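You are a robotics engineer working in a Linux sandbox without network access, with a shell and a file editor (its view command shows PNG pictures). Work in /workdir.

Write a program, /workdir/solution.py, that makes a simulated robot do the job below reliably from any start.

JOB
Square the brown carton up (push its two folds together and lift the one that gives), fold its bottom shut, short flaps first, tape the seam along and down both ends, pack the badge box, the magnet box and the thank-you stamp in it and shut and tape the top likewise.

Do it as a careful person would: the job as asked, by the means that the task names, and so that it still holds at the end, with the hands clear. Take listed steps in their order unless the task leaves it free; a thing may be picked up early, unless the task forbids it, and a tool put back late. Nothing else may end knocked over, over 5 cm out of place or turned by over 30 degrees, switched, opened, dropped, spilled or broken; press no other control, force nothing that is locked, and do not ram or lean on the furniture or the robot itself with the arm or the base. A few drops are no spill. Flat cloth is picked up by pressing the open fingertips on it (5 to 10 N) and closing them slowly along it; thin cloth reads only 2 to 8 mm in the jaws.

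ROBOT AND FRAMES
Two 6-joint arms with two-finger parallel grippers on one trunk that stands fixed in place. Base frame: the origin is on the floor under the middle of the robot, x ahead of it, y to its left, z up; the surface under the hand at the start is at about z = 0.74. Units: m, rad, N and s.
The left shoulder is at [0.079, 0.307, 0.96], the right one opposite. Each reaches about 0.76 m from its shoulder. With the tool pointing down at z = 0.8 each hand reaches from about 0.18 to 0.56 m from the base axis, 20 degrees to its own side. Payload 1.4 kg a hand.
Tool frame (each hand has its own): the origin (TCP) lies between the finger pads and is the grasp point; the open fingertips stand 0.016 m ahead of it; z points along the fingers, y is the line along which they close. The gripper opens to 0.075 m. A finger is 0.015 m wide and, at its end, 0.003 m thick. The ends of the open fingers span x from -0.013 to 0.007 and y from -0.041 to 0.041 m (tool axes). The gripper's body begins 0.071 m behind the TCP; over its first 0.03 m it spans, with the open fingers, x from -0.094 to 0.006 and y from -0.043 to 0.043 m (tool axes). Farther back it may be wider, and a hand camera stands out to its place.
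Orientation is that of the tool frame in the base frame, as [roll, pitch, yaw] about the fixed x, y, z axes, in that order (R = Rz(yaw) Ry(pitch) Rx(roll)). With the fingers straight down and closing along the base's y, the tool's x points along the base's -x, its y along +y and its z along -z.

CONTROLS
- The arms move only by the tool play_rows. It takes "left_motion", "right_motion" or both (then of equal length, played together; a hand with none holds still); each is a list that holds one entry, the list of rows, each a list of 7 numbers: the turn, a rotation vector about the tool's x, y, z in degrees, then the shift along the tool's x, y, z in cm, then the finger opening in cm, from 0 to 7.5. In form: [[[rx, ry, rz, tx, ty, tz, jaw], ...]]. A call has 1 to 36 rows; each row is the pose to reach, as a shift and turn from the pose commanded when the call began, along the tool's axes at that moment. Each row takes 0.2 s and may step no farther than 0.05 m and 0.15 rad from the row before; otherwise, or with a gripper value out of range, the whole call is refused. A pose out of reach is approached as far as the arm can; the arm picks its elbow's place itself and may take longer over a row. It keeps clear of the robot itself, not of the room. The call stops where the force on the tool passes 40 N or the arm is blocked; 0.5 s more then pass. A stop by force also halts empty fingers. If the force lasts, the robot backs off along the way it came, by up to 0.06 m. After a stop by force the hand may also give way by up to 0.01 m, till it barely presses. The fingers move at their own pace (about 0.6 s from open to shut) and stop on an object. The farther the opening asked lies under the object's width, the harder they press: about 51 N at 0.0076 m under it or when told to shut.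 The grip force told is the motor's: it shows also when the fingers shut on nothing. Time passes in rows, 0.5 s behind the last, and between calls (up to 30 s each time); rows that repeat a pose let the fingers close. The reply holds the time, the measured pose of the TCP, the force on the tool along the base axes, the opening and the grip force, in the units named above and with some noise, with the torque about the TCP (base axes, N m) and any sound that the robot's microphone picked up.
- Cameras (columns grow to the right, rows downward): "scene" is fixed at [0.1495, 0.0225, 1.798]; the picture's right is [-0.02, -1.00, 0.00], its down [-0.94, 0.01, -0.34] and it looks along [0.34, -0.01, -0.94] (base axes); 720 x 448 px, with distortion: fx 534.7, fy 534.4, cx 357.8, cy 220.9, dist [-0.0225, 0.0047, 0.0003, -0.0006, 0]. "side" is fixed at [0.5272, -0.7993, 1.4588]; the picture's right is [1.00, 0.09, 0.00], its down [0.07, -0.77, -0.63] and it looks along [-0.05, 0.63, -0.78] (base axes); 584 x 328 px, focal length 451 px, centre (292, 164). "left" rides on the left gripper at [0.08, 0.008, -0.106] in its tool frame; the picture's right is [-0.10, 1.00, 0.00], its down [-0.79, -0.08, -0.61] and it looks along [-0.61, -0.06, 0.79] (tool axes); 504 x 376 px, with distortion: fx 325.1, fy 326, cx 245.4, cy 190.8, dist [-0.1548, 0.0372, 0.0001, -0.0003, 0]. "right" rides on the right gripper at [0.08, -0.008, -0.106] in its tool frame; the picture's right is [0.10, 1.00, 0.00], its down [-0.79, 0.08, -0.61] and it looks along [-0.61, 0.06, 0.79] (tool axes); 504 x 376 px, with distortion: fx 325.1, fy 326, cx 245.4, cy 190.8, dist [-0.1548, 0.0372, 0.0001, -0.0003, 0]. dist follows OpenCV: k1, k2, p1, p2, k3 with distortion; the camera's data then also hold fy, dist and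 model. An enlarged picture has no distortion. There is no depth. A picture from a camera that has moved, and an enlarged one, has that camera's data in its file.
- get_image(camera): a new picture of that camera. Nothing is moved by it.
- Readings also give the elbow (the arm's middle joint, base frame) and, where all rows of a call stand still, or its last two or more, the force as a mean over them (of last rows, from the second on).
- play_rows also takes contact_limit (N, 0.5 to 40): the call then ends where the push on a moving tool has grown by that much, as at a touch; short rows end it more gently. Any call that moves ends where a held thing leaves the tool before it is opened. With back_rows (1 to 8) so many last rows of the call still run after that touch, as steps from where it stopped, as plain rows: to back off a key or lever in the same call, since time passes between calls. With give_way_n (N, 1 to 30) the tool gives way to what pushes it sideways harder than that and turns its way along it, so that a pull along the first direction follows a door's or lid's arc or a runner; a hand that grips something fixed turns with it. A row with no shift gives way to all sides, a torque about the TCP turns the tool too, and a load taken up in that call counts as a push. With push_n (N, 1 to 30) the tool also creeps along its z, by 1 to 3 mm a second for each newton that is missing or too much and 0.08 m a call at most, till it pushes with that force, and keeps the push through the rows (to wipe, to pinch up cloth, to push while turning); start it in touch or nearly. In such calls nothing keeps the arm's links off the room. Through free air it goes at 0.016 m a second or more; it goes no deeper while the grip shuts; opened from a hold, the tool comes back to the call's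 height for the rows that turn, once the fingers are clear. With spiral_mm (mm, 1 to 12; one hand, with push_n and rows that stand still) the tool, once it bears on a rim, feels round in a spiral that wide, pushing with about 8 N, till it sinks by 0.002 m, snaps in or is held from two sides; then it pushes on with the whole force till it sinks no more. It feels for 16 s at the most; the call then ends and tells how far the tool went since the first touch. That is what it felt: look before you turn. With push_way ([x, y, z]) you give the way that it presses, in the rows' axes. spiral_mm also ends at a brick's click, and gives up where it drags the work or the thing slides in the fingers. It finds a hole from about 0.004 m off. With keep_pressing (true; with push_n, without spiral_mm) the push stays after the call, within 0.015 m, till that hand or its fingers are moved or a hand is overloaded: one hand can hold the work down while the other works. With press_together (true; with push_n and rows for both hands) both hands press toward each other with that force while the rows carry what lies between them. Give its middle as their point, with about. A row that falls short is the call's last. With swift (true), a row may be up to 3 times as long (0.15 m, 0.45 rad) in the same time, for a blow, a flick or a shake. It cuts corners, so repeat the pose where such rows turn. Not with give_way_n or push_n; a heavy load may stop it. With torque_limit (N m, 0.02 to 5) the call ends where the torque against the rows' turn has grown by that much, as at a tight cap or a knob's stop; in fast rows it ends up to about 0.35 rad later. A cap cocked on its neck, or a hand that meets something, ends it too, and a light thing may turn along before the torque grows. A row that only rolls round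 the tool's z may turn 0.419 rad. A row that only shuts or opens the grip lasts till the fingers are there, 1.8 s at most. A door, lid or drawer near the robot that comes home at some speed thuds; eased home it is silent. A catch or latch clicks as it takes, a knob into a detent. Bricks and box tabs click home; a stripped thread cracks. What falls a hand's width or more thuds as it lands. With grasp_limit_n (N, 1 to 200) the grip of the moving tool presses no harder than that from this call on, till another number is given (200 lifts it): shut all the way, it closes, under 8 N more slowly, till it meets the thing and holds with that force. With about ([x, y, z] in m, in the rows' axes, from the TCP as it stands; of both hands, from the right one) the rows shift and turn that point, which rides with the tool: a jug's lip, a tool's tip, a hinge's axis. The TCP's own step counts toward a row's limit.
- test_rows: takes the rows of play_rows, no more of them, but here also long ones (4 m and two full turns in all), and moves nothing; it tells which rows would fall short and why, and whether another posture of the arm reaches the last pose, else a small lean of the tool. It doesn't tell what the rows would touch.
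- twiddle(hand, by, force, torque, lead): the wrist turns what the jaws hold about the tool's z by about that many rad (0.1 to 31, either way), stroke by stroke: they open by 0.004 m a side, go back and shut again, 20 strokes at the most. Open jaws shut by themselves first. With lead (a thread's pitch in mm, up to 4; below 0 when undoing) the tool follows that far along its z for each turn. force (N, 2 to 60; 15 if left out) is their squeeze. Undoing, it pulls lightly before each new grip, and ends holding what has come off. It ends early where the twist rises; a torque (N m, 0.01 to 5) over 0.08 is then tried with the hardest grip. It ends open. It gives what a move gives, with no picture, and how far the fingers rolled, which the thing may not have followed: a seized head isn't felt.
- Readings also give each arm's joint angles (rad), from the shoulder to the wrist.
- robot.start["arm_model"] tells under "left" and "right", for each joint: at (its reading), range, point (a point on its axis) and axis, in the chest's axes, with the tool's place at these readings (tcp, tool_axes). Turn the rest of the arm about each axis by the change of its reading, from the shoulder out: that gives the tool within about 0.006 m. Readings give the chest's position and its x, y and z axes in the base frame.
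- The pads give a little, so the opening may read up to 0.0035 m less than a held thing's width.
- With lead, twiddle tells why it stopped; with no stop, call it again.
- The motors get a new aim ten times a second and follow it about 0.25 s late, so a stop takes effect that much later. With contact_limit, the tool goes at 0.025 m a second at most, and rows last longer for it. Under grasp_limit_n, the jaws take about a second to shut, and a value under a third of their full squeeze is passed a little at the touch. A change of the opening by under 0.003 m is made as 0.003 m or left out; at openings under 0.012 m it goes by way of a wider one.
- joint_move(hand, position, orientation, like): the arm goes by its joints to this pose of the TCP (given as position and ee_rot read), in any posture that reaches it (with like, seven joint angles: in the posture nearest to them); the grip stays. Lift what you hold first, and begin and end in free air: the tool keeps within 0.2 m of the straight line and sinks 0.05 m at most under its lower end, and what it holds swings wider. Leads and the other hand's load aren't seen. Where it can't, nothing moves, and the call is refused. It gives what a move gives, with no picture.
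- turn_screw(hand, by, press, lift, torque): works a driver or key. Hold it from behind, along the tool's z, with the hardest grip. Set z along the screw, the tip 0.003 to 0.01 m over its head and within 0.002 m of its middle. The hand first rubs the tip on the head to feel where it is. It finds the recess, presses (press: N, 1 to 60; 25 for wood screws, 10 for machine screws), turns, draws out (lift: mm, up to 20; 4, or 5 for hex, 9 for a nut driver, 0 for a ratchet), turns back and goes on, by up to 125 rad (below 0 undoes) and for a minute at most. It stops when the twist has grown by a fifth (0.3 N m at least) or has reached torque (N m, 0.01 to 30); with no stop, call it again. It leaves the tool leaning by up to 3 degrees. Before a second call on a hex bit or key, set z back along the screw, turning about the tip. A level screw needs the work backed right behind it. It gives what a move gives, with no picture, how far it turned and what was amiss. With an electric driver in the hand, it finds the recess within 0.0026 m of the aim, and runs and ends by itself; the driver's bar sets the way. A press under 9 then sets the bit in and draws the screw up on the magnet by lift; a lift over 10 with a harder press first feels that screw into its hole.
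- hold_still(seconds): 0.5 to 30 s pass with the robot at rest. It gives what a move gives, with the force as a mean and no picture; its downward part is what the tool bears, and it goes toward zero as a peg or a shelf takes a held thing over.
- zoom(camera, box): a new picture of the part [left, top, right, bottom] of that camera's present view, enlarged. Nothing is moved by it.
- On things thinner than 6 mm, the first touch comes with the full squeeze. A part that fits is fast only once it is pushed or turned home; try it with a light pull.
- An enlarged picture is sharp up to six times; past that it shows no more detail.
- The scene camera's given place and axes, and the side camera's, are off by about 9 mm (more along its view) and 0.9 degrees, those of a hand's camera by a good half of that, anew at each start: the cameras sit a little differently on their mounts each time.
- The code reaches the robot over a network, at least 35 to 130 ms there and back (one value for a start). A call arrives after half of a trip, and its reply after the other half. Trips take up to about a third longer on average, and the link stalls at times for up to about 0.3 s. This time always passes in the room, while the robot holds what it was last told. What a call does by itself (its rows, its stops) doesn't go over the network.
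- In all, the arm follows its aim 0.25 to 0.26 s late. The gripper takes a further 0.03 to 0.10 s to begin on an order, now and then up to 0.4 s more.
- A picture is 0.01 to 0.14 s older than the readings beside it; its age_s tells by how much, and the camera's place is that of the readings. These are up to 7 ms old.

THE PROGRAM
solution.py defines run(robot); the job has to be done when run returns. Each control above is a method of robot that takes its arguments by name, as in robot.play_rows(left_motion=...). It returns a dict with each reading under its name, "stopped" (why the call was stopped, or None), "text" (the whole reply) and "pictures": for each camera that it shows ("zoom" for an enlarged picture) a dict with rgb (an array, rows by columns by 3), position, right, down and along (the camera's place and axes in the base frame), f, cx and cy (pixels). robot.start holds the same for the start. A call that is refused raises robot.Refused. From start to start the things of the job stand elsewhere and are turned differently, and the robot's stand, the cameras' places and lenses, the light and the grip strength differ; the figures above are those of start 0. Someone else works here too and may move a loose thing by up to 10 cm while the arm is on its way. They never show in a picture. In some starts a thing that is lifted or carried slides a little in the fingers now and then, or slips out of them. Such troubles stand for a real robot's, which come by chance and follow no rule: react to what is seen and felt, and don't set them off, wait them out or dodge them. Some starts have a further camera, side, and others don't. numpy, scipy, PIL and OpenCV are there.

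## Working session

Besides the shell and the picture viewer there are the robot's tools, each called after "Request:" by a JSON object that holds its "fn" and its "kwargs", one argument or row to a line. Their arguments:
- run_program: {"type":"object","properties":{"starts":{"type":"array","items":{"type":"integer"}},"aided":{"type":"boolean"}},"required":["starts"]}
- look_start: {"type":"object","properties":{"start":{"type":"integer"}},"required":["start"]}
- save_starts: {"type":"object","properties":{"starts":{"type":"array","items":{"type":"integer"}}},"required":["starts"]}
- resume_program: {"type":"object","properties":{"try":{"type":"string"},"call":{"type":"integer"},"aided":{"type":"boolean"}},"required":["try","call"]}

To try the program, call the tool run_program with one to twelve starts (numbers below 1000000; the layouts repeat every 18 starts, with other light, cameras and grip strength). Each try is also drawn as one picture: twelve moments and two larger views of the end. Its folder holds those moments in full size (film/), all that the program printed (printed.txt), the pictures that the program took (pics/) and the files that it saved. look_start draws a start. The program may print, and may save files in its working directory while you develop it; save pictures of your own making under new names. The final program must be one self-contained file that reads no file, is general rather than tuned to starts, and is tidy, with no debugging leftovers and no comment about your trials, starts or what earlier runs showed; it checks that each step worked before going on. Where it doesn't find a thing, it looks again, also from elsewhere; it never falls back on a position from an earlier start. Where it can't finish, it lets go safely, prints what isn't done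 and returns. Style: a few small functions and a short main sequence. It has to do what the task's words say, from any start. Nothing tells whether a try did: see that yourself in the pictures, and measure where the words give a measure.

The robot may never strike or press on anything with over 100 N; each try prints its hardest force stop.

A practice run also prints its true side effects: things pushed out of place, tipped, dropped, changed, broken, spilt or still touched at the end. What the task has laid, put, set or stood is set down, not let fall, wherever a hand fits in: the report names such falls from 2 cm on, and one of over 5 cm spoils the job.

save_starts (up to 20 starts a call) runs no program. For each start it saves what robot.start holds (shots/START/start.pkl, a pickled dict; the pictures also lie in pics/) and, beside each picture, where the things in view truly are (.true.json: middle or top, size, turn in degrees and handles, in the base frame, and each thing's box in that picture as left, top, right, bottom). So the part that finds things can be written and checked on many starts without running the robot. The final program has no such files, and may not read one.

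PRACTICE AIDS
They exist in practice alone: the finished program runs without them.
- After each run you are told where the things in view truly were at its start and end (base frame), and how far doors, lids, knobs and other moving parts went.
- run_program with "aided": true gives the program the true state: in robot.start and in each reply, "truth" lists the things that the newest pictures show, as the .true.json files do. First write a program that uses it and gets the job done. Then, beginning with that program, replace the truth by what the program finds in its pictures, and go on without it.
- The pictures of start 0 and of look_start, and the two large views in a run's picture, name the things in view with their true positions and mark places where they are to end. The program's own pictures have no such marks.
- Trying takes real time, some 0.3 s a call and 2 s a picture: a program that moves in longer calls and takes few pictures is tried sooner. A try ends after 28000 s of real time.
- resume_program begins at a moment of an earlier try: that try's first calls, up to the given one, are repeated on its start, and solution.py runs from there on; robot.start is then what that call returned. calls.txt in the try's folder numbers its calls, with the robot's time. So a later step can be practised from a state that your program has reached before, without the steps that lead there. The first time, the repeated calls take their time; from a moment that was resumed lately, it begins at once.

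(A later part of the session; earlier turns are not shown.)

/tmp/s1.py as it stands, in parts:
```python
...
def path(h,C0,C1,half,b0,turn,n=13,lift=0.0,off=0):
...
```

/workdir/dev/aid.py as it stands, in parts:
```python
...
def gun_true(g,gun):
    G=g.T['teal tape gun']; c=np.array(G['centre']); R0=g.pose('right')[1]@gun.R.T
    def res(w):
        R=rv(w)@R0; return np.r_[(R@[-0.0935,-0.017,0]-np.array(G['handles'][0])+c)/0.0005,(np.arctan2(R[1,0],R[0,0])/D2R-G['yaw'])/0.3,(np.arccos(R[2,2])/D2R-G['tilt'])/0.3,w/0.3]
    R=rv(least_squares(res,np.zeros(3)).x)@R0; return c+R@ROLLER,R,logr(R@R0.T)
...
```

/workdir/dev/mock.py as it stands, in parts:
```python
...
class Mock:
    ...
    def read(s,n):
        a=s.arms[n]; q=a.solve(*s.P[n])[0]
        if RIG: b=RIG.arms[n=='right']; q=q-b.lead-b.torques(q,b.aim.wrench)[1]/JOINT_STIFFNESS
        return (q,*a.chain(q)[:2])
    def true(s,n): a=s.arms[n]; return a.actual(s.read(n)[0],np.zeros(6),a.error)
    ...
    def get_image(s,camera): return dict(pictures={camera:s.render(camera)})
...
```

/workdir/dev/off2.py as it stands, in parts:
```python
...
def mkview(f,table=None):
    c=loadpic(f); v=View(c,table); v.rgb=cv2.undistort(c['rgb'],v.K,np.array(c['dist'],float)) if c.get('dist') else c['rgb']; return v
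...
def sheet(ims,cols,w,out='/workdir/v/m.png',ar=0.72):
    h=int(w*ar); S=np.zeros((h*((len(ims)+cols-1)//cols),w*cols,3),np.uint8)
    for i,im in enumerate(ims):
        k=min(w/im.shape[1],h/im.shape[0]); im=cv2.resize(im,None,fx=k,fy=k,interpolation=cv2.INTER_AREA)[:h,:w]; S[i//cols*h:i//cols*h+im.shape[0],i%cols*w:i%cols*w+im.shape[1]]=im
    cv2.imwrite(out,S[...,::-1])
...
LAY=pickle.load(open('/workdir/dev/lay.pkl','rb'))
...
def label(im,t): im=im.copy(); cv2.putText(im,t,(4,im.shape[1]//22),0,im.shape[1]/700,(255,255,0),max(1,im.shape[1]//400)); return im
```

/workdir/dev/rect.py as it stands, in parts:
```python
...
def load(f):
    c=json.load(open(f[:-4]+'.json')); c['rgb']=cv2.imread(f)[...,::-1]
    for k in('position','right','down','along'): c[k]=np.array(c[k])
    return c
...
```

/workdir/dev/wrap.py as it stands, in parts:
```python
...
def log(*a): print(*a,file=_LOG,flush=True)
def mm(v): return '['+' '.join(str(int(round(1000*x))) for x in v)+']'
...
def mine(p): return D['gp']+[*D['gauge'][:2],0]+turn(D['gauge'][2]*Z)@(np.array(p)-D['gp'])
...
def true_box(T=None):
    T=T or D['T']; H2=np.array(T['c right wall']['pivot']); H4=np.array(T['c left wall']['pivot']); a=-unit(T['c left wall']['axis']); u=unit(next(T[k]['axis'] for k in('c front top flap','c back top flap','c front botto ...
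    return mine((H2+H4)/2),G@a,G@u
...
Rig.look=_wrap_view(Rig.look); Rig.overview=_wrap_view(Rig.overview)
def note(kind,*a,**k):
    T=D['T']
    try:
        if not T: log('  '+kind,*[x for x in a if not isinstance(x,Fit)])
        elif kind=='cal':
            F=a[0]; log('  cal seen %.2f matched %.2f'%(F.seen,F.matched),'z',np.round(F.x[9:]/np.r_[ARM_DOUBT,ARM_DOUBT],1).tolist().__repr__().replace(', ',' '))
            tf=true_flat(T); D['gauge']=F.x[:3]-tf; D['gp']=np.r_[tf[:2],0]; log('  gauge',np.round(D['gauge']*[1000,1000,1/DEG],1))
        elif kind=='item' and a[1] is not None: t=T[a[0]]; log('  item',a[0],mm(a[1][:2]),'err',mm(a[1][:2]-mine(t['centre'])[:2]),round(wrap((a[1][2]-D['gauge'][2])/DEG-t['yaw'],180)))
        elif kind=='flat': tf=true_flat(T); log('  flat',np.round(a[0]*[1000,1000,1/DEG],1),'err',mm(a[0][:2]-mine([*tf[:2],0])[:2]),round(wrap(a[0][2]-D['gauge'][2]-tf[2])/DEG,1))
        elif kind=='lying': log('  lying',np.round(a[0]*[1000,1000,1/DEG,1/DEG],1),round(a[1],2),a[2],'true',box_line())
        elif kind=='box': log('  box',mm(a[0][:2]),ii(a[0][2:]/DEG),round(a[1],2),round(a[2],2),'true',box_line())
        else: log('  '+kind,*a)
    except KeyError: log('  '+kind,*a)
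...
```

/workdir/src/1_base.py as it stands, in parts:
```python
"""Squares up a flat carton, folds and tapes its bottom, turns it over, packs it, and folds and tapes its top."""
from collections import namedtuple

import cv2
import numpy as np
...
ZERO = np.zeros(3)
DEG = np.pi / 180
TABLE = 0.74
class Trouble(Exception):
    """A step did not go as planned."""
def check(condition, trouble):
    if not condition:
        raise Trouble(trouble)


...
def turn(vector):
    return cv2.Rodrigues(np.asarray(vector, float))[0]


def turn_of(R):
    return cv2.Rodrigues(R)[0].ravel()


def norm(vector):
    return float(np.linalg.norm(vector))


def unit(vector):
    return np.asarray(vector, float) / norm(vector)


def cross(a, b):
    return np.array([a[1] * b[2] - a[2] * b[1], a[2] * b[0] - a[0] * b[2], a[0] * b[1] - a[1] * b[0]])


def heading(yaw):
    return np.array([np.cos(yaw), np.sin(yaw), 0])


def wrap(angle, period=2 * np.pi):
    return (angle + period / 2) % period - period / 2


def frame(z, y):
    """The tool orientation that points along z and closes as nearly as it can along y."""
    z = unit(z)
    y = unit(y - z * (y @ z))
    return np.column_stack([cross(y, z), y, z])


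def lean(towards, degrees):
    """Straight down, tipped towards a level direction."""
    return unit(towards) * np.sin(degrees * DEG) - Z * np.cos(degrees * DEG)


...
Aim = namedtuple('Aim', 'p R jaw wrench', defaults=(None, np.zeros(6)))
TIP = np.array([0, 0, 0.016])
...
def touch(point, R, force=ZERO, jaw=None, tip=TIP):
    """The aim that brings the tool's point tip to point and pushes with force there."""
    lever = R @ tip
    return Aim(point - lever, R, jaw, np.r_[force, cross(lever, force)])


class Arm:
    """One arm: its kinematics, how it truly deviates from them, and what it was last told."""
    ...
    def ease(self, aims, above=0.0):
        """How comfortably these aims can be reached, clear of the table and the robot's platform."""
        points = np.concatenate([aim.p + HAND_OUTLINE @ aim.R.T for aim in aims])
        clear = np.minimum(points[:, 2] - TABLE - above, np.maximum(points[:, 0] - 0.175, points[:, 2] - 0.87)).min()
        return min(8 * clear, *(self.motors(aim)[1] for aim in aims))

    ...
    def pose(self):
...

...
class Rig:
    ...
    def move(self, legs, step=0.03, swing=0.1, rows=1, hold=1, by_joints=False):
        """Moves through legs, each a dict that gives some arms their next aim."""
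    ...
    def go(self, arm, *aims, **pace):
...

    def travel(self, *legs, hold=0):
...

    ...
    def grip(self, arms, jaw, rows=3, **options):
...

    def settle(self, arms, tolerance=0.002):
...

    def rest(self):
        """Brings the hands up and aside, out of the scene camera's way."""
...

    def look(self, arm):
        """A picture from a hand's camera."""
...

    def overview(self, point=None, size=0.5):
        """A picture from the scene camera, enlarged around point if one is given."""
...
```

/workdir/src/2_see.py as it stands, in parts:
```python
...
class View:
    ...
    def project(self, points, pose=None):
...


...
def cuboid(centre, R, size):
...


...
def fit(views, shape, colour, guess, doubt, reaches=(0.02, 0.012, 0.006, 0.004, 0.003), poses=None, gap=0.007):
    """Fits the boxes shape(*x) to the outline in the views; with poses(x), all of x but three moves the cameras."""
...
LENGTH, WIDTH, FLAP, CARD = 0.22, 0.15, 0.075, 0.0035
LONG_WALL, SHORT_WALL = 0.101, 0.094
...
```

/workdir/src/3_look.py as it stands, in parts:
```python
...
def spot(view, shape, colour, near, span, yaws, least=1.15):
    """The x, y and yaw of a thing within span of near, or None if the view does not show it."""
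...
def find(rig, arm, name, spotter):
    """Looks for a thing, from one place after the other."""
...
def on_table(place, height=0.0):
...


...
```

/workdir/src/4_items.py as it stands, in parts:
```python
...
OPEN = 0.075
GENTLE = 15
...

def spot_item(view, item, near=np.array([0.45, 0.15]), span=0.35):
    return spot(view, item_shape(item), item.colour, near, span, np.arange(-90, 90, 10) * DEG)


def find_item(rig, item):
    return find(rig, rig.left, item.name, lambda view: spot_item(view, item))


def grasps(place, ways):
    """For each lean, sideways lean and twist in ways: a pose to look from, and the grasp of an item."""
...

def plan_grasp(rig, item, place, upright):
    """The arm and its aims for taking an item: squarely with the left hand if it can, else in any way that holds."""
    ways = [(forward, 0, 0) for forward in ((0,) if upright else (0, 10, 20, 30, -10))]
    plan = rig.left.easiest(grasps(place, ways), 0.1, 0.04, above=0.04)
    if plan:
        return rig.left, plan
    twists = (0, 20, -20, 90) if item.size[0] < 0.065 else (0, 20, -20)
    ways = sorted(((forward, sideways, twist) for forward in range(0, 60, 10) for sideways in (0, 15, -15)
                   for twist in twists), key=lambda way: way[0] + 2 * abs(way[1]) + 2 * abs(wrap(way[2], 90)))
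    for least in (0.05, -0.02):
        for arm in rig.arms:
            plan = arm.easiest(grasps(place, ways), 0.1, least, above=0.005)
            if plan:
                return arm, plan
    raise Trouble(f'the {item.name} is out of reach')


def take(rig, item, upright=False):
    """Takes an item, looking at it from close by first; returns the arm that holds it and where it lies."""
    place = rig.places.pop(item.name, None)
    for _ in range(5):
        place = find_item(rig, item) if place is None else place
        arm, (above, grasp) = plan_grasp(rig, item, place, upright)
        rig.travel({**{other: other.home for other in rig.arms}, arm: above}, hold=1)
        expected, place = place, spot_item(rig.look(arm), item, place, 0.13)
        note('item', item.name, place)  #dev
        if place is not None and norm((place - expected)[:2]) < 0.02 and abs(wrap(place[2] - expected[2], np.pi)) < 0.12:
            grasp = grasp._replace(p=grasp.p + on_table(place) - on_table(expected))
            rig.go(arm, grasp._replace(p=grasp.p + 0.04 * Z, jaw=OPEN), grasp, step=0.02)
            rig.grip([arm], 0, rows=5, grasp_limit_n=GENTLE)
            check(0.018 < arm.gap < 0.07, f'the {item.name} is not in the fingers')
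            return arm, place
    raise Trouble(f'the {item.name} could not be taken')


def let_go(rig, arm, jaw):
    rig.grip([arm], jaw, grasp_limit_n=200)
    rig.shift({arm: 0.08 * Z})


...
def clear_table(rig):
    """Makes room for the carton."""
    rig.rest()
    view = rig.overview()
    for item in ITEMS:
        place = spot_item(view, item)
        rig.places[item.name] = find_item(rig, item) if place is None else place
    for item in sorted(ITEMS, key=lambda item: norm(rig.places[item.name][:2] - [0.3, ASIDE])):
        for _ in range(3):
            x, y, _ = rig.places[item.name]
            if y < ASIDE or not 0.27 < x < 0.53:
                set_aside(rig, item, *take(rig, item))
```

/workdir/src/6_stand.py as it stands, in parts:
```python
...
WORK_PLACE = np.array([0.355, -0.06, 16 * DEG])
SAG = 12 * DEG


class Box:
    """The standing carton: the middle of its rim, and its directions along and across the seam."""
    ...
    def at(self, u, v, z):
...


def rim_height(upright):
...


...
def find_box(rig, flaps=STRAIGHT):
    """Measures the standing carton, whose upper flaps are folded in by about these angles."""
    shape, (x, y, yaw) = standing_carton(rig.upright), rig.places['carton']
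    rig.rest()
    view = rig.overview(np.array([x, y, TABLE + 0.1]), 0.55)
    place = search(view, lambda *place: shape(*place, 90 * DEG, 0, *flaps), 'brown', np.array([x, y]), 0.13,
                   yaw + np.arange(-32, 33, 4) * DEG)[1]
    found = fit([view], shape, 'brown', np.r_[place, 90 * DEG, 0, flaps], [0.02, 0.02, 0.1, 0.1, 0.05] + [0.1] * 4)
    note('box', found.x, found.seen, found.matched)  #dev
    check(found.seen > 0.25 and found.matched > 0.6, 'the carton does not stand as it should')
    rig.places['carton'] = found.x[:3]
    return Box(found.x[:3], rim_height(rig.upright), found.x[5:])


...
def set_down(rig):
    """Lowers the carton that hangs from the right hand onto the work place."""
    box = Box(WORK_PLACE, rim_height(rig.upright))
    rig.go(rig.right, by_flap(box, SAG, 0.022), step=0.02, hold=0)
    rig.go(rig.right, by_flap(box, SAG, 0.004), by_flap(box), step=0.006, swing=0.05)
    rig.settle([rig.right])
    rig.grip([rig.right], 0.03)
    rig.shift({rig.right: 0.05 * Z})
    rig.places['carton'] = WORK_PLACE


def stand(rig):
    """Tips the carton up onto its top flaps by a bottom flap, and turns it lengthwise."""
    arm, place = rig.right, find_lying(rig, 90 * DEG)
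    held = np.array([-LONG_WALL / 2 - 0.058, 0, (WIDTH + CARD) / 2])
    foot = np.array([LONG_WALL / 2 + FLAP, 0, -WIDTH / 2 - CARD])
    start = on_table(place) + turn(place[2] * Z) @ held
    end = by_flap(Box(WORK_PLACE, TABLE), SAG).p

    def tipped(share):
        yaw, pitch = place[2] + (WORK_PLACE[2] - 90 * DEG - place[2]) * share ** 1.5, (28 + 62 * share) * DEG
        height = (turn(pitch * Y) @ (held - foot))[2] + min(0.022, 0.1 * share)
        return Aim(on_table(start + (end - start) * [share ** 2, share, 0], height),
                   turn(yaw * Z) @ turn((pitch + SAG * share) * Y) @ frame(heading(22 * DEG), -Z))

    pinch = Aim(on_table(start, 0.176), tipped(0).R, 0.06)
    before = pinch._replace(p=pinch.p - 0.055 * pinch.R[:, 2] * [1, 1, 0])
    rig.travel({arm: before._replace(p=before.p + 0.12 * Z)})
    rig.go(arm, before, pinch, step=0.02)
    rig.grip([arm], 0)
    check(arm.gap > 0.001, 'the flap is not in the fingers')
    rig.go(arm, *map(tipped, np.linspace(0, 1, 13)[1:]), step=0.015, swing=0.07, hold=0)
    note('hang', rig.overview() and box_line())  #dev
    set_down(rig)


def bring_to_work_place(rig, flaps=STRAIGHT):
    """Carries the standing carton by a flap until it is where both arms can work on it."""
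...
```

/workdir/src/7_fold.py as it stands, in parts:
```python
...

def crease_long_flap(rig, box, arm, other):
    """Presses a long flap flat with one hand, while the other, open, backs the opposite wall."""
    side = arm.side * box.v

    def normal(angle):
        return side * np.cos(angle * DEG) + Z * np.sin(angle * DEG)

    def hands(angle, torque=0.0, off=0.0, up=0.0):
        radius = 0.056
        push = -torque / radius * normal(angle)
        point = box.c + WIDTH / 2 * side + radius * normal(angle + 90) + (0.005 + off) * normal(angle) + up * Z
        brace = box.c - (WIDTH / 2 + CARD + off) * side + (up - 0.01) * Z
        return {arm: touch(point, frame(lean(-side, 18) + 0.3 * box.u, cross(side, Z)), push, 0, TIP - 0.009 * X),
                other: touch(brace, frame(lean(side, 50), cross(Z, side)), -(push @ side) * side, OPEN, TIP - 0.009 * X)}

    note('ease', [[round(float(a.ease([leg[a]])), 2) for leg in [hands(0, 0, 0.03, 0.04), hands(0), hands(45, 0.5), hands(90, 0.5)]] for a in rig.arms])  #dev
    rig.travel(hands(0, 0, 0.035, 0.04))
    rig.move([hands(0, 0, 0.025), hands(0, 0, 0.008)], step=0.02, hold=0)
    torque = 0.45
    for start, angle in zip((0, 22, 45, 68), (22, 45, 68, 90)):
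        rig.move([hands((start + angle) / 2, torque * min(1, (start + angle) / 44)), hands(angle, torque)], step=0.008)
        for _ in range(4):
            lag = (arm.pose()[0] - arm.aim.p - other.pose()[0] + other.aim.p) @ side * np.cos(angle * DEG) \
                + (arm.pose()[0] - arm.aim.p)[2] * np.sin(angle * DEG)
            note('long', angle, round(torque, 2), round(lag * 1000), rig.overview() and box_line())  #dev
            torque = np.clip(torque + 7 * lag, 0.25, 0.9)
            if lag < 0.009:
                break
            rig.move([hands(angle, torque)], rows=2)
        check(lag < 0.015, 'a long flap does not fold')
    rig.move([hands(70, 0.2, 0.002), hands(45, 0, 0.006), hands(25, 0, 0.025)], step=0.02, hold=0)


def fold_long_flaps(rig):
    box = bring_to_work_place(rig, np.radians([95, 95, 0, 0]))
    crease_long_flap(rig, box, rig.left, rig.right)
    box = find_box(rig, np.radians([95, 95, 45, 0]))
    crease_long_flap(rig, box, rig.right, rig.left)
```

View /workdir/v/m.png

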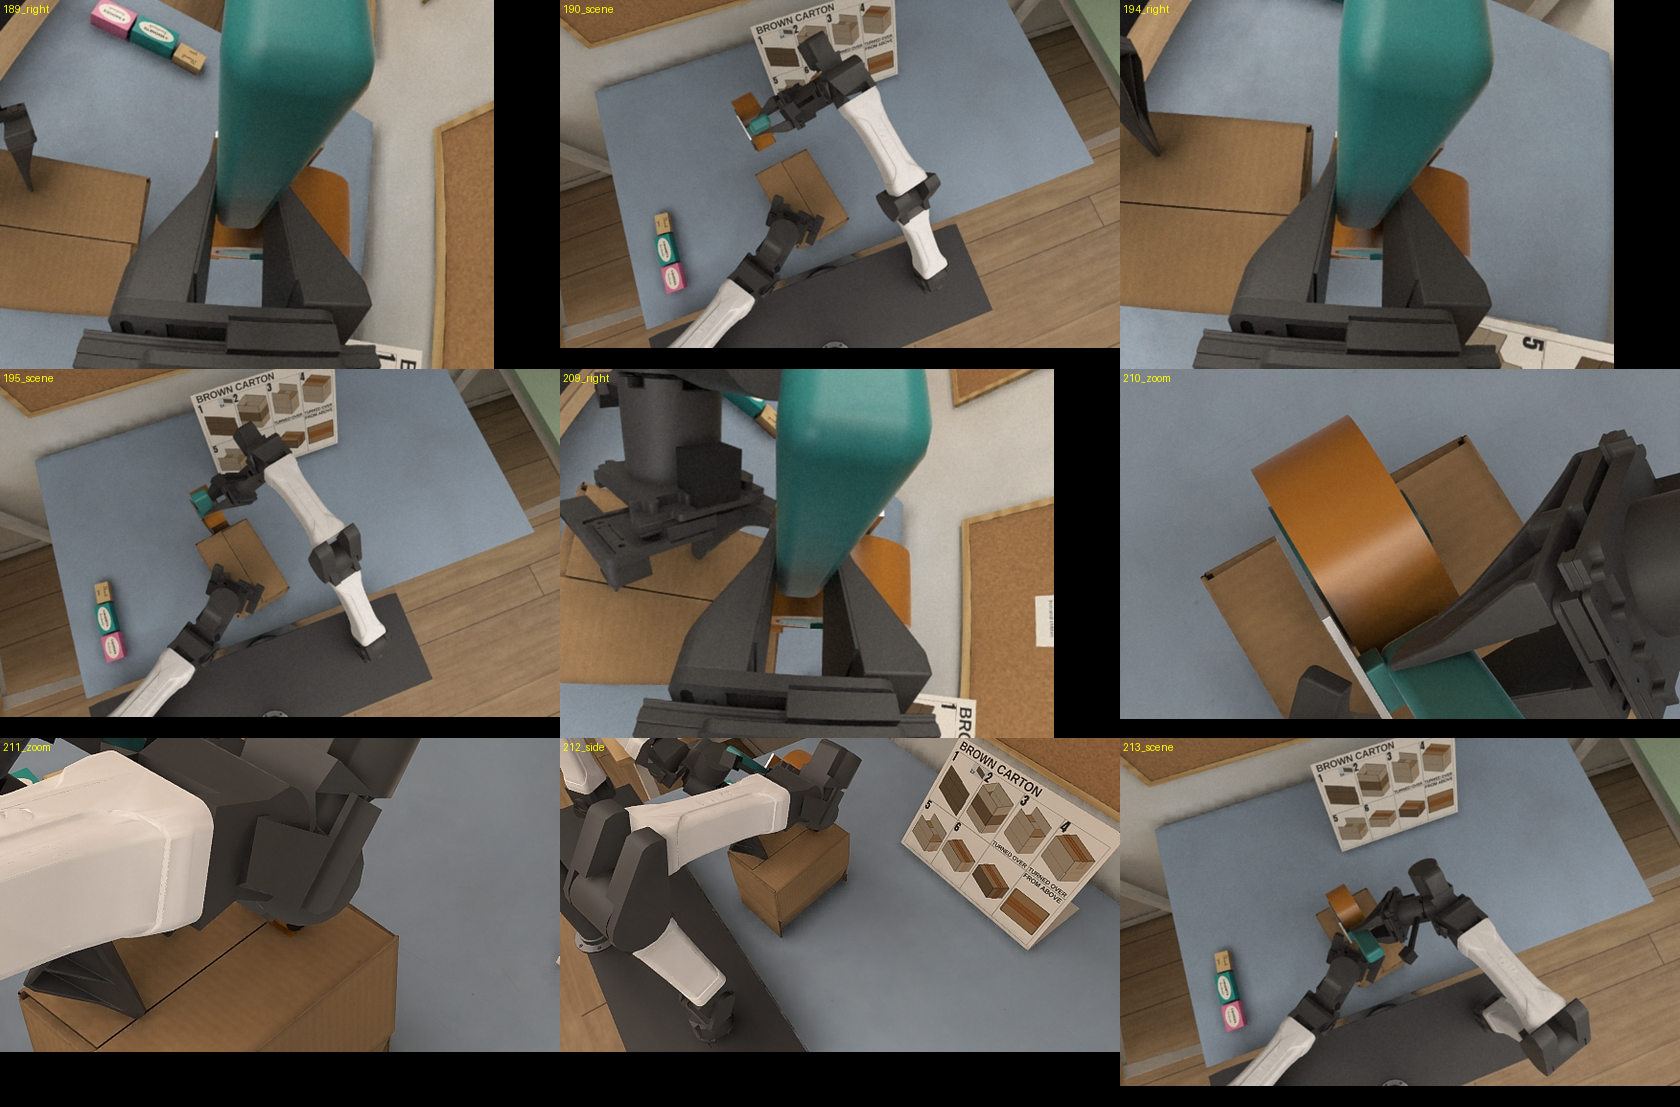

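```bash
cd /workdir && cat > /tmp/a.py <<'E'
exec(open('dev/off2.py').read())
ims=[]
for s in (0,5,9,14):
    for cam in('scene','side'):
        f=f'shots/{s}/pics/000_{cam}.png'
        if not os.path.exists(f): continue
        T=[t for t in json.load(open(f[:-4]+'.true.json'))['things'] if 'gun' in t['name']]
        if not T: print(s,cam,'none'); continue
        t=T[0]; v=mkview(f); c=np.array(t['centre']); R=turn(t['yaw']*DEG*Z)
        gx,gy=np.meshgrid(np.arange(-0.18,0.18,0.0005),np.arange(0.09,-0.09,-0.0005))
        P=c+np.dstack([gx,gy,0*gx])@R.T; im=cv2.remap(v.rgb,*v.project(P).astype(np.float32).transpose(2,0,1),cv2.INTER_CUBIC)
        for x in range(0,720,40): im[::4,x]=255
        for y in range(20,360,40): im[y,::4]=255
        ims.append(label(im,f'{s}{cam}'))
print(t)
sheet(ims[:6],2,720,ar=0.5)
G=[]
for s in range(18):
    t=LAY[s].get('teal tape gun'); 
    f=f'shots/{s}/pics/000_scene.png'; v=mkview(f)
    print(s,t and (np.round(t['centre'][:2],2),t['yaw'],np.round(v.project(np.array(t['centre'])))))
E
python3 /tmp/a.py
```

```text
14 scene none
14 side none
{'name': 'teal tape gun', 'centre': [0.456, -0.505, 0.769], 'size': [0.307, 0.125, 0.058], 'yaw': 28.0, 'tilt': 0, 'foot_top_z': [0.74, 0.798], 'handles': [[0.382, -0.564, 0.769]], 'box': [370, 240, 468, 328]}
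0 (array([ 0.49, -0.53]), -9.0, array([628., 230.]))
1 (array([ 0.48, -0.6 ]), 20.0, array([514., 145.]))
2 None
3 (array([ 0.33, -0.58]), 15.0, array([626., 252.]))
4 (array([ 0.4 , -0.44]), 2.0, array([226.,  74.]))
5 (array([ 0.56, -0.66]), 19.0, array([626., 160.]))
6 (array([ 0.4 , -0.59]), 10.0, array([432., 119.]))
7 None
8 (array([ 0.38, -0.43]), 25.0, array([496., 109.]))
9 (array([ 0.46, -0.5 ]), 28.0, array([604., 171.]))
10 (array([ 0.41, -0.39]), 14.0, array([532., 160.]))
11 None
12 (array([ 0.44, -0.5 ]), 24.0, array([278.,  24.]))
13 None
14 None
15 None
16 (array([ 0.38, -0.61]), 9.0, array([683., 249.]))
17 (array([ 0.43, -0.55]), -8.0, array([566., 147.]))
```

View /workdir/v/m.png

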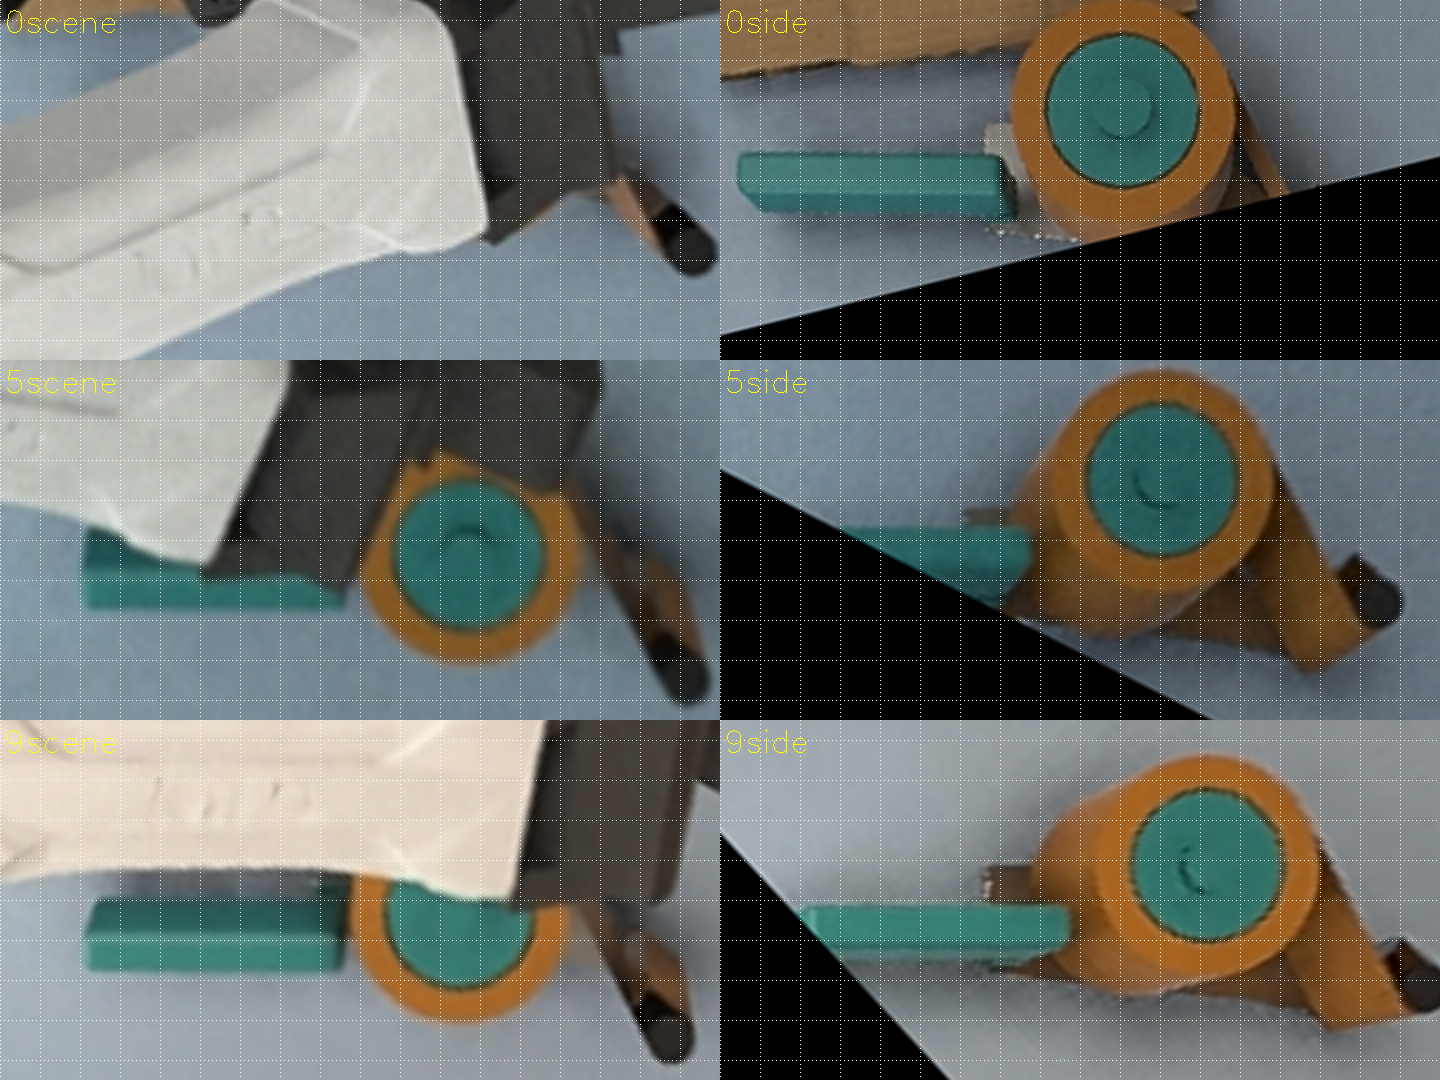

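```bash
cd /workdir && cat > /tmp/a.py <<'E'
exec(open('dev/off2.py').read())
L,Rr=Arm('left',1),Arm('right',-1)
ROLLER=np.array([0.1415,-0.051,0.003])
def aim(box,u,z,al,tilt=0,yaw=0,phi=35,gx=-0.05):
    G=np.column_stack([-np.sin(al*DEG)*Z+np.cos(al*DEG)*box.u,np.cos(al*DEG)*Z+np.sin(al*DEG)*box.u,-box.v])
    G=turn(tilt*DEG*box.u+yaw*DEG*Z)@G
    return Aim(box.at(u,0,z)+G@([gx,-0.017,0]-ROLLER),G@frame(lean(X,phi),Y))
path=[(0.15,0.03,70),(0.145,-0.055,80),(0.122,-0.055,80),(0.122,-0.03,77),(0.122,-0.01,66),(0.115,0.01,55),(0.06,0.0115,52),(-0.11,0.0115,47),(-0.122,-0.01,42),(-0.122,-0.055,42),(-0.122,-0.055,68),(-0.15,-0.04,60)]
for up,place in((False,WORK_PLACE),(True,WORK_PLACE),(True,WORK_PLACE+[0.02,0,0]),(False,WORK_PLACE+[0.012,0.012,0.06]),(False,WORK_PLACE+[0.012,0.012,-0.06])):
    box=Box(place,rim_height(up)); print(up,place)
    for tilt,yaw in((0,0),(8,0),(-8,0),(0,6),(0,-6),(12,6),(-12,-6)):
        print('  ',tilt,yaw,np.round([Rr.ease([aim(box,*p,tilt,yaw)]) for p in path],2))
    def hand(u,h,yaw,tilt):
        d=turn(-yaw*DEG*Z)@box.u; return touch(box.at(u,0,h),frame(lean(d,tilt),cross(Z,d)))
    print('  hold',np.round([L.ease([hand(-0.05,*a)]) for a in((0.09,20,30),(0.04,20,35),(0.02,35,42),(0,58,55),(0.05,58,55))],2),'stop',np.round([L.ease([touch(box.at(0.118,0,-0.015),frame(lean(box.u,a),box.v))]) for a in(-15,0,10)],2))
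E
python3 /tmp/a.py
```

```text
False [ 0.355 -0.06   0.279]
   0 0 [0.1  0.08 0.21 0.22 0.52 0.52 0.53 0.51 0.41 0.28 0.55 0.46]
   8 0 [0.15 0.04 0.17 0.2  0.4  0.39 0.38 0.24 0.05 0.23 0.38 0.14]
   -8 0 [-0.04  0.02  0.2   0.2   0.48  0.52  0.52  0.4   0.37  0.28  0.35  0.31]
   0 6 [-0.27 -0.34 -0.14 -0.1   0.29  0.49  0.48  0.29  0.24  0.36  0.42  0.29]
   0 -6 [0.33 0.34 0.34 0.34 0.33 0.34 0.33 0.28 0.19 0.06 0.34 0.31]
   12 6 [-0.38 -0.46 -0.43 -0.32  0.18  0.26  0.24 -0.25 -0.31 -0.06  0.09 -0.14]
   -12 -6 [0.2  0.27 0.26 0.27 0.32 0.37 0.35 0.11 0.04 0.04 0.1  0.  ]
  hold [0.22 0.53 0.72 0.28 0.68] stop [-1.68 -0.99 -0.51]
True [ 0.355 -0.06   0.279]
   0 0 [ 0.47  0.41  0.5   0.52  0.52  0.52  0.53  0.33  0.17 -0.01  0.44  0.3 ]
   8 0 [0.41 0.35 0.42 0.42 0.4  0.39 0.38 0.27 0.2  0.   0.35 0.32]
   -8 0 [0.43 0.41 0.44 0.45 0.48 0.52 0.52 0.38 0.21 0.03 0.35 0.31]
   0 6 [0.18 0.09 0.23 0.26 0.53 0.49 0.48 0.41 0.27 0.1  0.48 0.38]
   0 -6 [ 0.33  0.34  0.34  0.34  0.33  0.34  0.33  0.26 -0.03 -0.25  0.34  0.23]
   12 6 [ 0.04 -0.27 -0.02  0.05  0.31  0.26  0.24  0.1   0.11 -0.03  0.36  0.24]
   -12 -6 [0.31 0.27 0.26 0.27 0.32 0.37 0.35 0.11 0.04 0.03 0.1  0.  ]
  hold [0.53 0.46 0.15 0.12 0.12] stop [-1.34 -0.57 -0.06]
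True [ 0.375 -0.06   0.279]
   0 0 [0.38 0.29 0.4  0.44 0.54 0.55 0.54 0.36 0.19 0.01 0.48 0.34]
   8 0 [0.4  0.22 0.34 0.39 0.4  0.39 0.37 0.27 0.21 0.   0.38 0.35]
   -8 0 [0.34 0.29 0.42 0.43 0.5  0.54 0.55 0.4  0.22 0.04 0.41 0.36]
   0 6 [ 0.03 -0.19  0.09  0.14  0.51  0.49  0.47  0.41  0.3   0.13  0.5   0.43]
   0 -6 [ 0.35  0.36  0.36  0.36  0.35  0.36  0.36  0.28  0.11 -0.06  0.39  0.26]
   12 6 [-0.15 -0.45 -0.3  -0.11  0.31  0.26  0.24  0.18  0.19  0.13  0.36  0.28]
   -12 -6 [0.33 0.29 0.28 0.29 0.34 0.39 0.38 0.2  0.16 0.04 0.16 0.1 ]
  hold [0.53 0.46 0.15 0.28 0.28] stop [-1.68 -0.89 -0.37]
False [ 0.367 -0.048  0.339]
   0 0 [-0.21 -0.32 -0.01  0.03  0.44  0.54  0.53  0.46  0.41  0.33  0.52  0.42]
   8 0 [-0.15 -0.32 -0.08 -0.01  0.39  0.38  0.36  0.24  0.13  0.23  0.34  0.15]
   -8 0 [-0.38 -0.39 -0.06 -0.01  0.4   0.57  0.58  0.56  0.52  0.35  0.47  0.48]
   0 6 [-0.72 -0.82 -0.41 -0.33  0.16  0.48  0.46  0.25  0.22  0.35  0.37  0.26]
   0 -6 [0.24 0.2  0.33 0.35 0.38 0.38 0.39 0.44 0.37 0.24 0.46 0.49]
   12 6 [-0.72 -0.99 -0.58 -0.46  0.01  0.25  0.23 -0.23 -0.25 -0.01  0.05 -0.12]
   -12 -6 [-0.11 -0.06  0.25  0.24  0.36  0.41  0.41  0.26  0.23  0.23  0.22  0.16]
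  hold [0.2  0.51 0.72 0.28 0.68] stop [-1.59 -0.91 -0.44]
False [ 0.367 -0.048  0.219]
   0 0 [0.21 0.18 0.31 0.33 0.41 0.41 0.39 0.27 0.23 0.2  0.3  0.24]
   8 0 [0.33 0.21 0.33 0.36 0.42 0.36 0.35 0.38 0.28 0.13 0.41 0.4 ]
   -8 0 [-0.05  0.02  0.26  0.26  0.39  0.43  0.41  0.19  0.15  0.15  0.17  0.09]
   0 6 [-0.22 -0.31 -0.02  0.01  0.41  0.53  0.53  0.54  0.45  0.26  0.53  0.51]
   0 -6 [ 0.24  0.24  0.24  0.23  0.23  0.24  0.22  0.05 -0.01 -0.01  0.1   0.  ]
   12 6 [-0.22 -0.33 -0.16 -0.07  0.31  0.29  0.28  0.2   0.16  0.16  0.32  0.25]
   -12 -6 [ 0.19  0.19  0.18  0.19  0.24  0.29  0.27 -0.01 -0.05 -0.05 -0.04 -0.13]
  hold [0.31 0.62 0.72 0.28 0.68] stop [-1.95 -1.19 -0.65]
```

```bash
cd /workdir && python3 - <<'E'
import re
def sub(f,a,b):
    s=open(f).read(); assert a in s,(f,a); open(f,'w').write(s.replace(a,b,1))
# stand edits
sub('src/6_stand.py',"""    rig.settle([rig.right])
    rig.grip([rig.right], 0.03)""","""    rig.grip([rig.right], 0.03)""")
sub('src/6_stand.py',"""    pinch = Aim(on_table(start, 0.176), tipped(0).R, 0.06)""","""    pinch = Aim(on_table(start, 0.18) + 0.008 * heading(place[2]), tipped(0).R, OPEN)""")
sub('src/6_stand.py',"""    found = fit([view], shape, 'brown', np.r_[place, 90 * DEG, 0, flaps], [0.02, 0.02, 0.1, 0.1, 0.05] + [0.1] * 4)
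""","""    found = fit([view], shape, 'brown', np.r_[place, 90 * DEG, 0, flaps], BOX_DOUBT)
    for flap in range(5, 9):
        for angle in np.radians([0, 22, 45, 68, 92]):
            if abs(angle - found.x[flap]) > 12 * DEG:
                guess = np.r_[found.x[:flap], angle, found.x[flap + 1:]]
                other = fit([view], shape, 'brown', guess, BOX_DOUBT, (0.008, 0.004, 0.003))
                found = other if other.seen > found.seen + 0.015 else found
""")
sub('src/6_stand.py',"SAG = 12 * DEG\n","SAG = 12 * DEG\nBOX_DOUBT = [0.02, 0.02, 0.1, 0.1, 0.05] + [0.1] * 4\n")
s=open('src/7_fold.py').read()
s=s[:s.index('def crease_long_flap')]+'''def crease_long_flap(rig, box, arm, other):
    """Presses a long flap flat with one hand, while the other, open, backs the opposite wall."""
    side, edge = arm.side * box.v, TIP - 0.009 * X
    hinge, brace = box.c + WIDTH / 2 * side, box.c - (WIDTH / 2 + CARD) * side - 0.01 * Z

    def normal(angle):
        return side * np.cos(angle * DEG) + Z * np.sin(angle * DEG)

    def hands(angle, torque=0.0, off=0.0, up=0.0):
        push = -torque / 0.058 * normal(angle - 8)
        point = hinge + 0.059 * normal(angle + 90) + (0.005 + off) * normal(angle) + up * Z
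        return {arm: touch(point, frame(lean(-side, 18) + 0.3 * box.u, cross(side, Z)), push, 0, edge),
                other: touch(brace - off * side + up * Z, frame(lean(side, 50), cross(Z, side)), -(push @ side) * side,
                             OPEN, edge)}

    rig.travel(hands(0, 0, 0.035, 0.04))
    rig.move([hands(0, 0, 0.025), hands(0, 0, 0.008)], step=0.02, hold=0)
    angle, torque = 0, 0.35
    for _ in range(14):
        goal, before = min(max(angle, 0) + 18, 92), angle
        rig.move([hands(goal, torque)], step=0.008, rows=2)
        lever = arm.point(edge) - hinge - (other.point(edge) - brace) @ side * side
        angle = (np.arctan2(-lever @ side, lever[2]) + 0.005 / norm(lever)) / DEG
        note('long', round(goal), round(torque, 2), round(angle), round(1000 * norm(lever - lever @ box.u * box.u)))  #dev
        if angle > 88 or angle > 80 and angle < before + 1.5 and torque > 0.6:
            break
        torque = np.clip(torque + 0.015 * (goal - angle) + 0.05 * (goal == 92), 0.3, 0.9)
    rig.move([hands(min(angle, 70), 0.2, 0.002), hands(min(angle, 45), 0, 0.006), hands(min(angle, 25), 0, 0.025)],
             step=0.02, hold=0)


def fold_long_flaps(rig):
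    """Creases both long flaps, so that they stay bent in far enough for one hand to press them shut."""
    flaps = np.radians([95, 95, 0, 0])
    for _ in range(5):
        box = bring_to_work_place(rig, flaps) if flaps[3] < 20 * DEG else find_box(rig, flaps)
        flaps = box.flaps.copy()
        check(min(flaps[:2]) > 75 * DEG, 'the short flaps are not down')
        if min(flaps[2:]) > 36 * DEG:
            return
        left = flaps[2] <= 36 * DEG
        crease_long_flap(rig, box, *rig.arms[::1 if left else -1])
        flaps[2 if left else 3] = 45 * DEG
    raise Trouble('the long flaps do not stay bent')
'''
open('src/7_fold.py','w').write(s)
s=open('src/4_items.py').read()
a=s.index('def take(rig'); b=s.index('def let_go')
s=s[:a]+'''def reach_for(rig, name, searcher, spotter, planner):
    """Brings open fingers round a thing, looking at it from close by first; returns the arm and where the thing lies."""
    place = rig.places.pop(name, None)
    for _ in range(5):
        place = find(rig, searcher, name, spotter) if place is None else place
        arm, (above, grasp) = planner(place)
        rig.travel({**{other: other.home for other in rig.arms}, arm: above}, hold=1)
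        expected, place = place, spotter(rig.look(arm), place, 0.13)
        note('item', name, place)  #dev
        if place is not None and norm((place - expected)[:2]) < 0.02 and abs(wrap(place[2] - expected[2], np.pi)) < 0.15:
            R = turn(wrap(place[2] - expected[2], np.pi) * Z)
            grasp = Aim(on_table(place) + R @ (grasp.p - on_table(expected)), R @ grasp.R, OPEN)
            rig.go(arm, grasp._replace(p=grasp.p + 0.04 * Z), grasp, step=0.02)
            return arm, place
    raise Trouble(f'the {name} could not be taken')


def take(rig, item, upright=False):
    """Takes an item; returns the arm that holds it and where it lies."""
    arm, place = reach_for(rig, item.name, rig.left, partial(spot_item, item), partial(plan_grasp, rig, item, upright))
    rig.grip([arm], 0, rows=5, grasp_limit_n=GENTLE)
    check(0.018 < arm.gap < 0.07, f'the {item.name} is not in the fingers')
    return arm, place


'''+s[b:]
s=s.replace("def spot_item(view, item, near","def spot_item(item, view, near").replace("def plan_grasp(rig, item, place, upright)","def plan_grasp(rig, item, upright, place)")
s=s.replace('''def find_item(rig, item):
    return find(rig, rig.left, item.name, lambda view: spot_item(view, item))


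''','').replace('''        place = spot_item(view, item)
        rig.places[item.name] = find_item(rig, item) if place is None else place''','''        place = spot_item(item, view)
        rig.places[item.name] = find(rig, rig.left, item.name, partial(spot_item, item)) if place is None else place''')
open('src/4_items.py','w').write(s)
sub('src/1_base.py',"from collections import namedtuple\n","from collections import namedtuple\nfrom functools import partial\n")
E
cat > src/8_tape.py <<'E'


# ---- the tape gun

ROLLER = np.array([0.1415, -0.051, 0.003])
GUN_GRIP = np.array([-0.05, -0.017, 0]), frame(lean(X, 35), Y)
GUN_PARTS = np.array([cuboid([-0.09, -0.017, 0], np.eye(3), (0.127, 0.023, 0.03))]
                     + [cuboid([0.035, 0.009, 0.003], turn(angle * DEG * Z), (0.106, 0.014, 0.05))
                        for angle in range(0, 180, 15)])


def lying_gun(x, y, yaw):
    return [x, y, TABLE + 0.029] + GUN_PARTS @ turn(yaw * Z).T


def spot_gun(view, near=np.array([0.42, -0.5]), span=0.3):
    return spot(view, lying_gun, 'brown or teal', near, span, np.arange(-90, 91, 6) * DEG)


class Gun:
    """The tape gun in the right hand: its place and turn there, and where it belongs on the table."""

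    def __init__(self, rig):
        self.rig, self.arm = rig, rig.right
        self.p, self.R = -GUN_GRIP[0] @ GUN_GRIP[1], GUN_GRIP[1].T
        self.place = reach_for(rig, 'tape gun', self.arm, spot_gun, self.plan)[1]
        rig.grip([self.arm], 0, rows=4, grasp_limit_n=200)
        check(0.015 < self.arm.gap < 0.03, 'the tape gun is not in the fingers')
        self.arm.weight, self.arm.weight_at = 5.0, self.p + self.R @ (0.008 * X)

    def plan(self, place):
        grasp = self.lying(place)
        return self.arm, (Aim(grasp.p - 0.1 * grasp.R[:, 2], grasp.R, OPEN), grasp)

    def lying(self, place, height=0.0):
        return touch(on_table(place, 0.029 + height), turn(place[2] * Z) @ self.R.T, tip=self.p)

    def roller(self):
        return self.arm.point(self.p + self.R @ ROLLER)

    def over(self, box, u, z, slope, force=ZERO, v=0.0):
        """The aim that has the roller at u and z by the seam, with the handle raised by slope towards the robot."""
        R = turn((box.place[2] - 0.7 * np.clip(u, -0.1, 0.122)) * Z) @ turn(slope * DEG * Y) @ turn(90 * DEG * X)
        return touch(box.at(u, v, z), R @ self.R.T, force, tip=self.p + self.R @ ROLLER)

    def put_back(self):
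        self.rig.travel({self.arm: self.lying(self.place, 0.15)})
        self.rig.go(self.arm, self.lying(self.place, 0.03), step=0.02)
        self.rig.go(self.arm, self.lying(self.place, 0.002), step=0.007)
        self.arm.weight = 0.0
        self.rig.go(self.arm, self.lying(self.place), rows=2)
        let_go(self.rig, self.arm, 0.05)
        self.rig.places['tape gun'] = self.place
E
cat > /tmp/t.py <<'E'
def side(rig):
    try: rig.robot.get_image(camera='side')
    except Exception: pass
def peek(rig):
    find_box(rig,np.radians([95,95,45,45])); side(rig)
def gun_test(rig):
    box=find_box(rig,np.radians([95,95,45,45])); gun=Gun(rig); arm=rig.right
    def st(): rig.look(arm); rig.overview(gun.roller(),0.5); note('gun',gun,box)
    st(); rig.go(arm,gun.lying(gun.place,0.03),gun.lying(gun.place,0.15),step=0.02); st()
    rig.travel({arm:gun.over(box,0.05,0.05,50,v=-0.25)},hold=2); st()
    rig.go(arm,gun.over(box,0.05,0.08,50,v=-0.1),hold=2); st()
    rig.go(arm,gun.over(box,0.13,0.08,65),hold=2); st()
    rig.go(arm,gun.over(box,0.05,0.08,50,v=-0.25)); gun.put_back(); rig.rest(); rig.overview()
E
python3 - <<'E'
s=open('/workdir/dev/wrap.py').read()
s=s.replace("def note(kind","""def gun_true(gun):
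    from scipy.optimize import least_squares
    G=D['T']['teal tape gun']; c=np.array(G['centre']); Gz=turn(D['gauge'][2]*Z); R0=Gz.T@gun.arm.pose()[1]@gun.R
    def res(w):
        R=turn(w)@R0; return np.r_[(R@[-0.0935,-0.017,0]-np.array(G['handles'][0])+c)/0.0005,wrap(np.arctan2(R[1,0],R[0,0])/DEG-G['yaw'],180)/0.3,(np.arccos(R[2,2])/DEG-G['tilt'])/0.3,w/0.3]
    return mine(c),Gz@turn(least_squares(res,np.zeros(3)).x)@R0
def true_rim():
    C,a,u=true_box(); u=unit(u*[1,1,0]); u=u*np.sign(u[0]); return C+a*np.sign(a[2])*LONG_WALL/2,np.array([u,cross(Z,u),Z])
def note(kind""",1)
s=s.replace("""        elif kind=='box':""","""        elif kind=='gun':
            gun,box=a[:2]; c,R=gun_true(gun); p,Rt=gun.arm.pose(); Rg=Rt@gun.R; C,A=true_rim(); P=c+R@ROLLER
            log('  gun',*a[2:],'in hand',mm(Rg.T@(c+R@GUN_GRIP[0]-p-Rt@gun.p-Rg@GUN_GRIP[0])),np.round(turn_of(Rg.T@R)/DEG,1),'roller true',mm(A@(P-C)),'read',mm(np.array([box.u,box.v,Z])@(gun.roller()-box.c)),'al',round(np.arcsin(-R[2,0])/DEG))
        elif kind=='box':""",1)
s=s.replace("t=T[a[0]]; log('  item'","t=T[a[0].replace('tape','teal tape')]; log('  item'")
open('/workdir/dev/wrap.py','w').write(s)
E
./mk.py -r 64 fold_long_flaps -s "fold_long_flaps gun_test" -t 1 /tmp/t.py; cat dev/mock_script.py; cat runs/064_start5/calls.txt | sed -n 200,205p
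```

```text
064_start5 call 203
def things():
    out=[]
    if W['box'] is not None: out.append(('brown',W['box']))
    else:
        x,y,yaw=W['flat']; out+=[('brown',lying_carton(x,y,yaw)),('dark',np.array([cuboid(on_table((x,y),0.01)+turn(yaw*Z)@[k*0.088,0.035,0],turn(yaw*Z),(0.07,0.006,0.001)) for k in(1,-1)]))]
    return out+[(it.colour,item_shape(it)(*W['items'][it.name])) for it in ITEMS if it.name in W['items']]+W['extra']
def jaws(s,n,want):
    p,R=s.true(n)
    if n in W['held']:
        name,w=W['held'][n]
        if want<=w: return w
        del W['held'][n]
        if name in [it.name for it in ITEMS] and p[2]<0.78 and p[1]>-0.03: W['items'][name]=np.r_[p[:2],np.arctan2(-R[0,1],R[1,1])]
    elif want<0.01<s.gap[n]:
        for it in ITEMS:
            if it.name in W['items'] and norm(p-on_table(W['items'][it.name],0.02))<0.02: W['held'][n]=it.name,it.size[1]; del W['items'][it.name]; return it.size[1]
    return want
def script(s,who,r):
    if 'centre_flat' in who and s.true('left')[0][2]<0.77: W['flat']=FLAT_PLACE.copy()
200 320.1 s get_image
201 322.0 s play_rows
202 322.1 s get_image
203 323.8 s play_rows
204 327.4 s play_rows
205 327.6 s zoom
```

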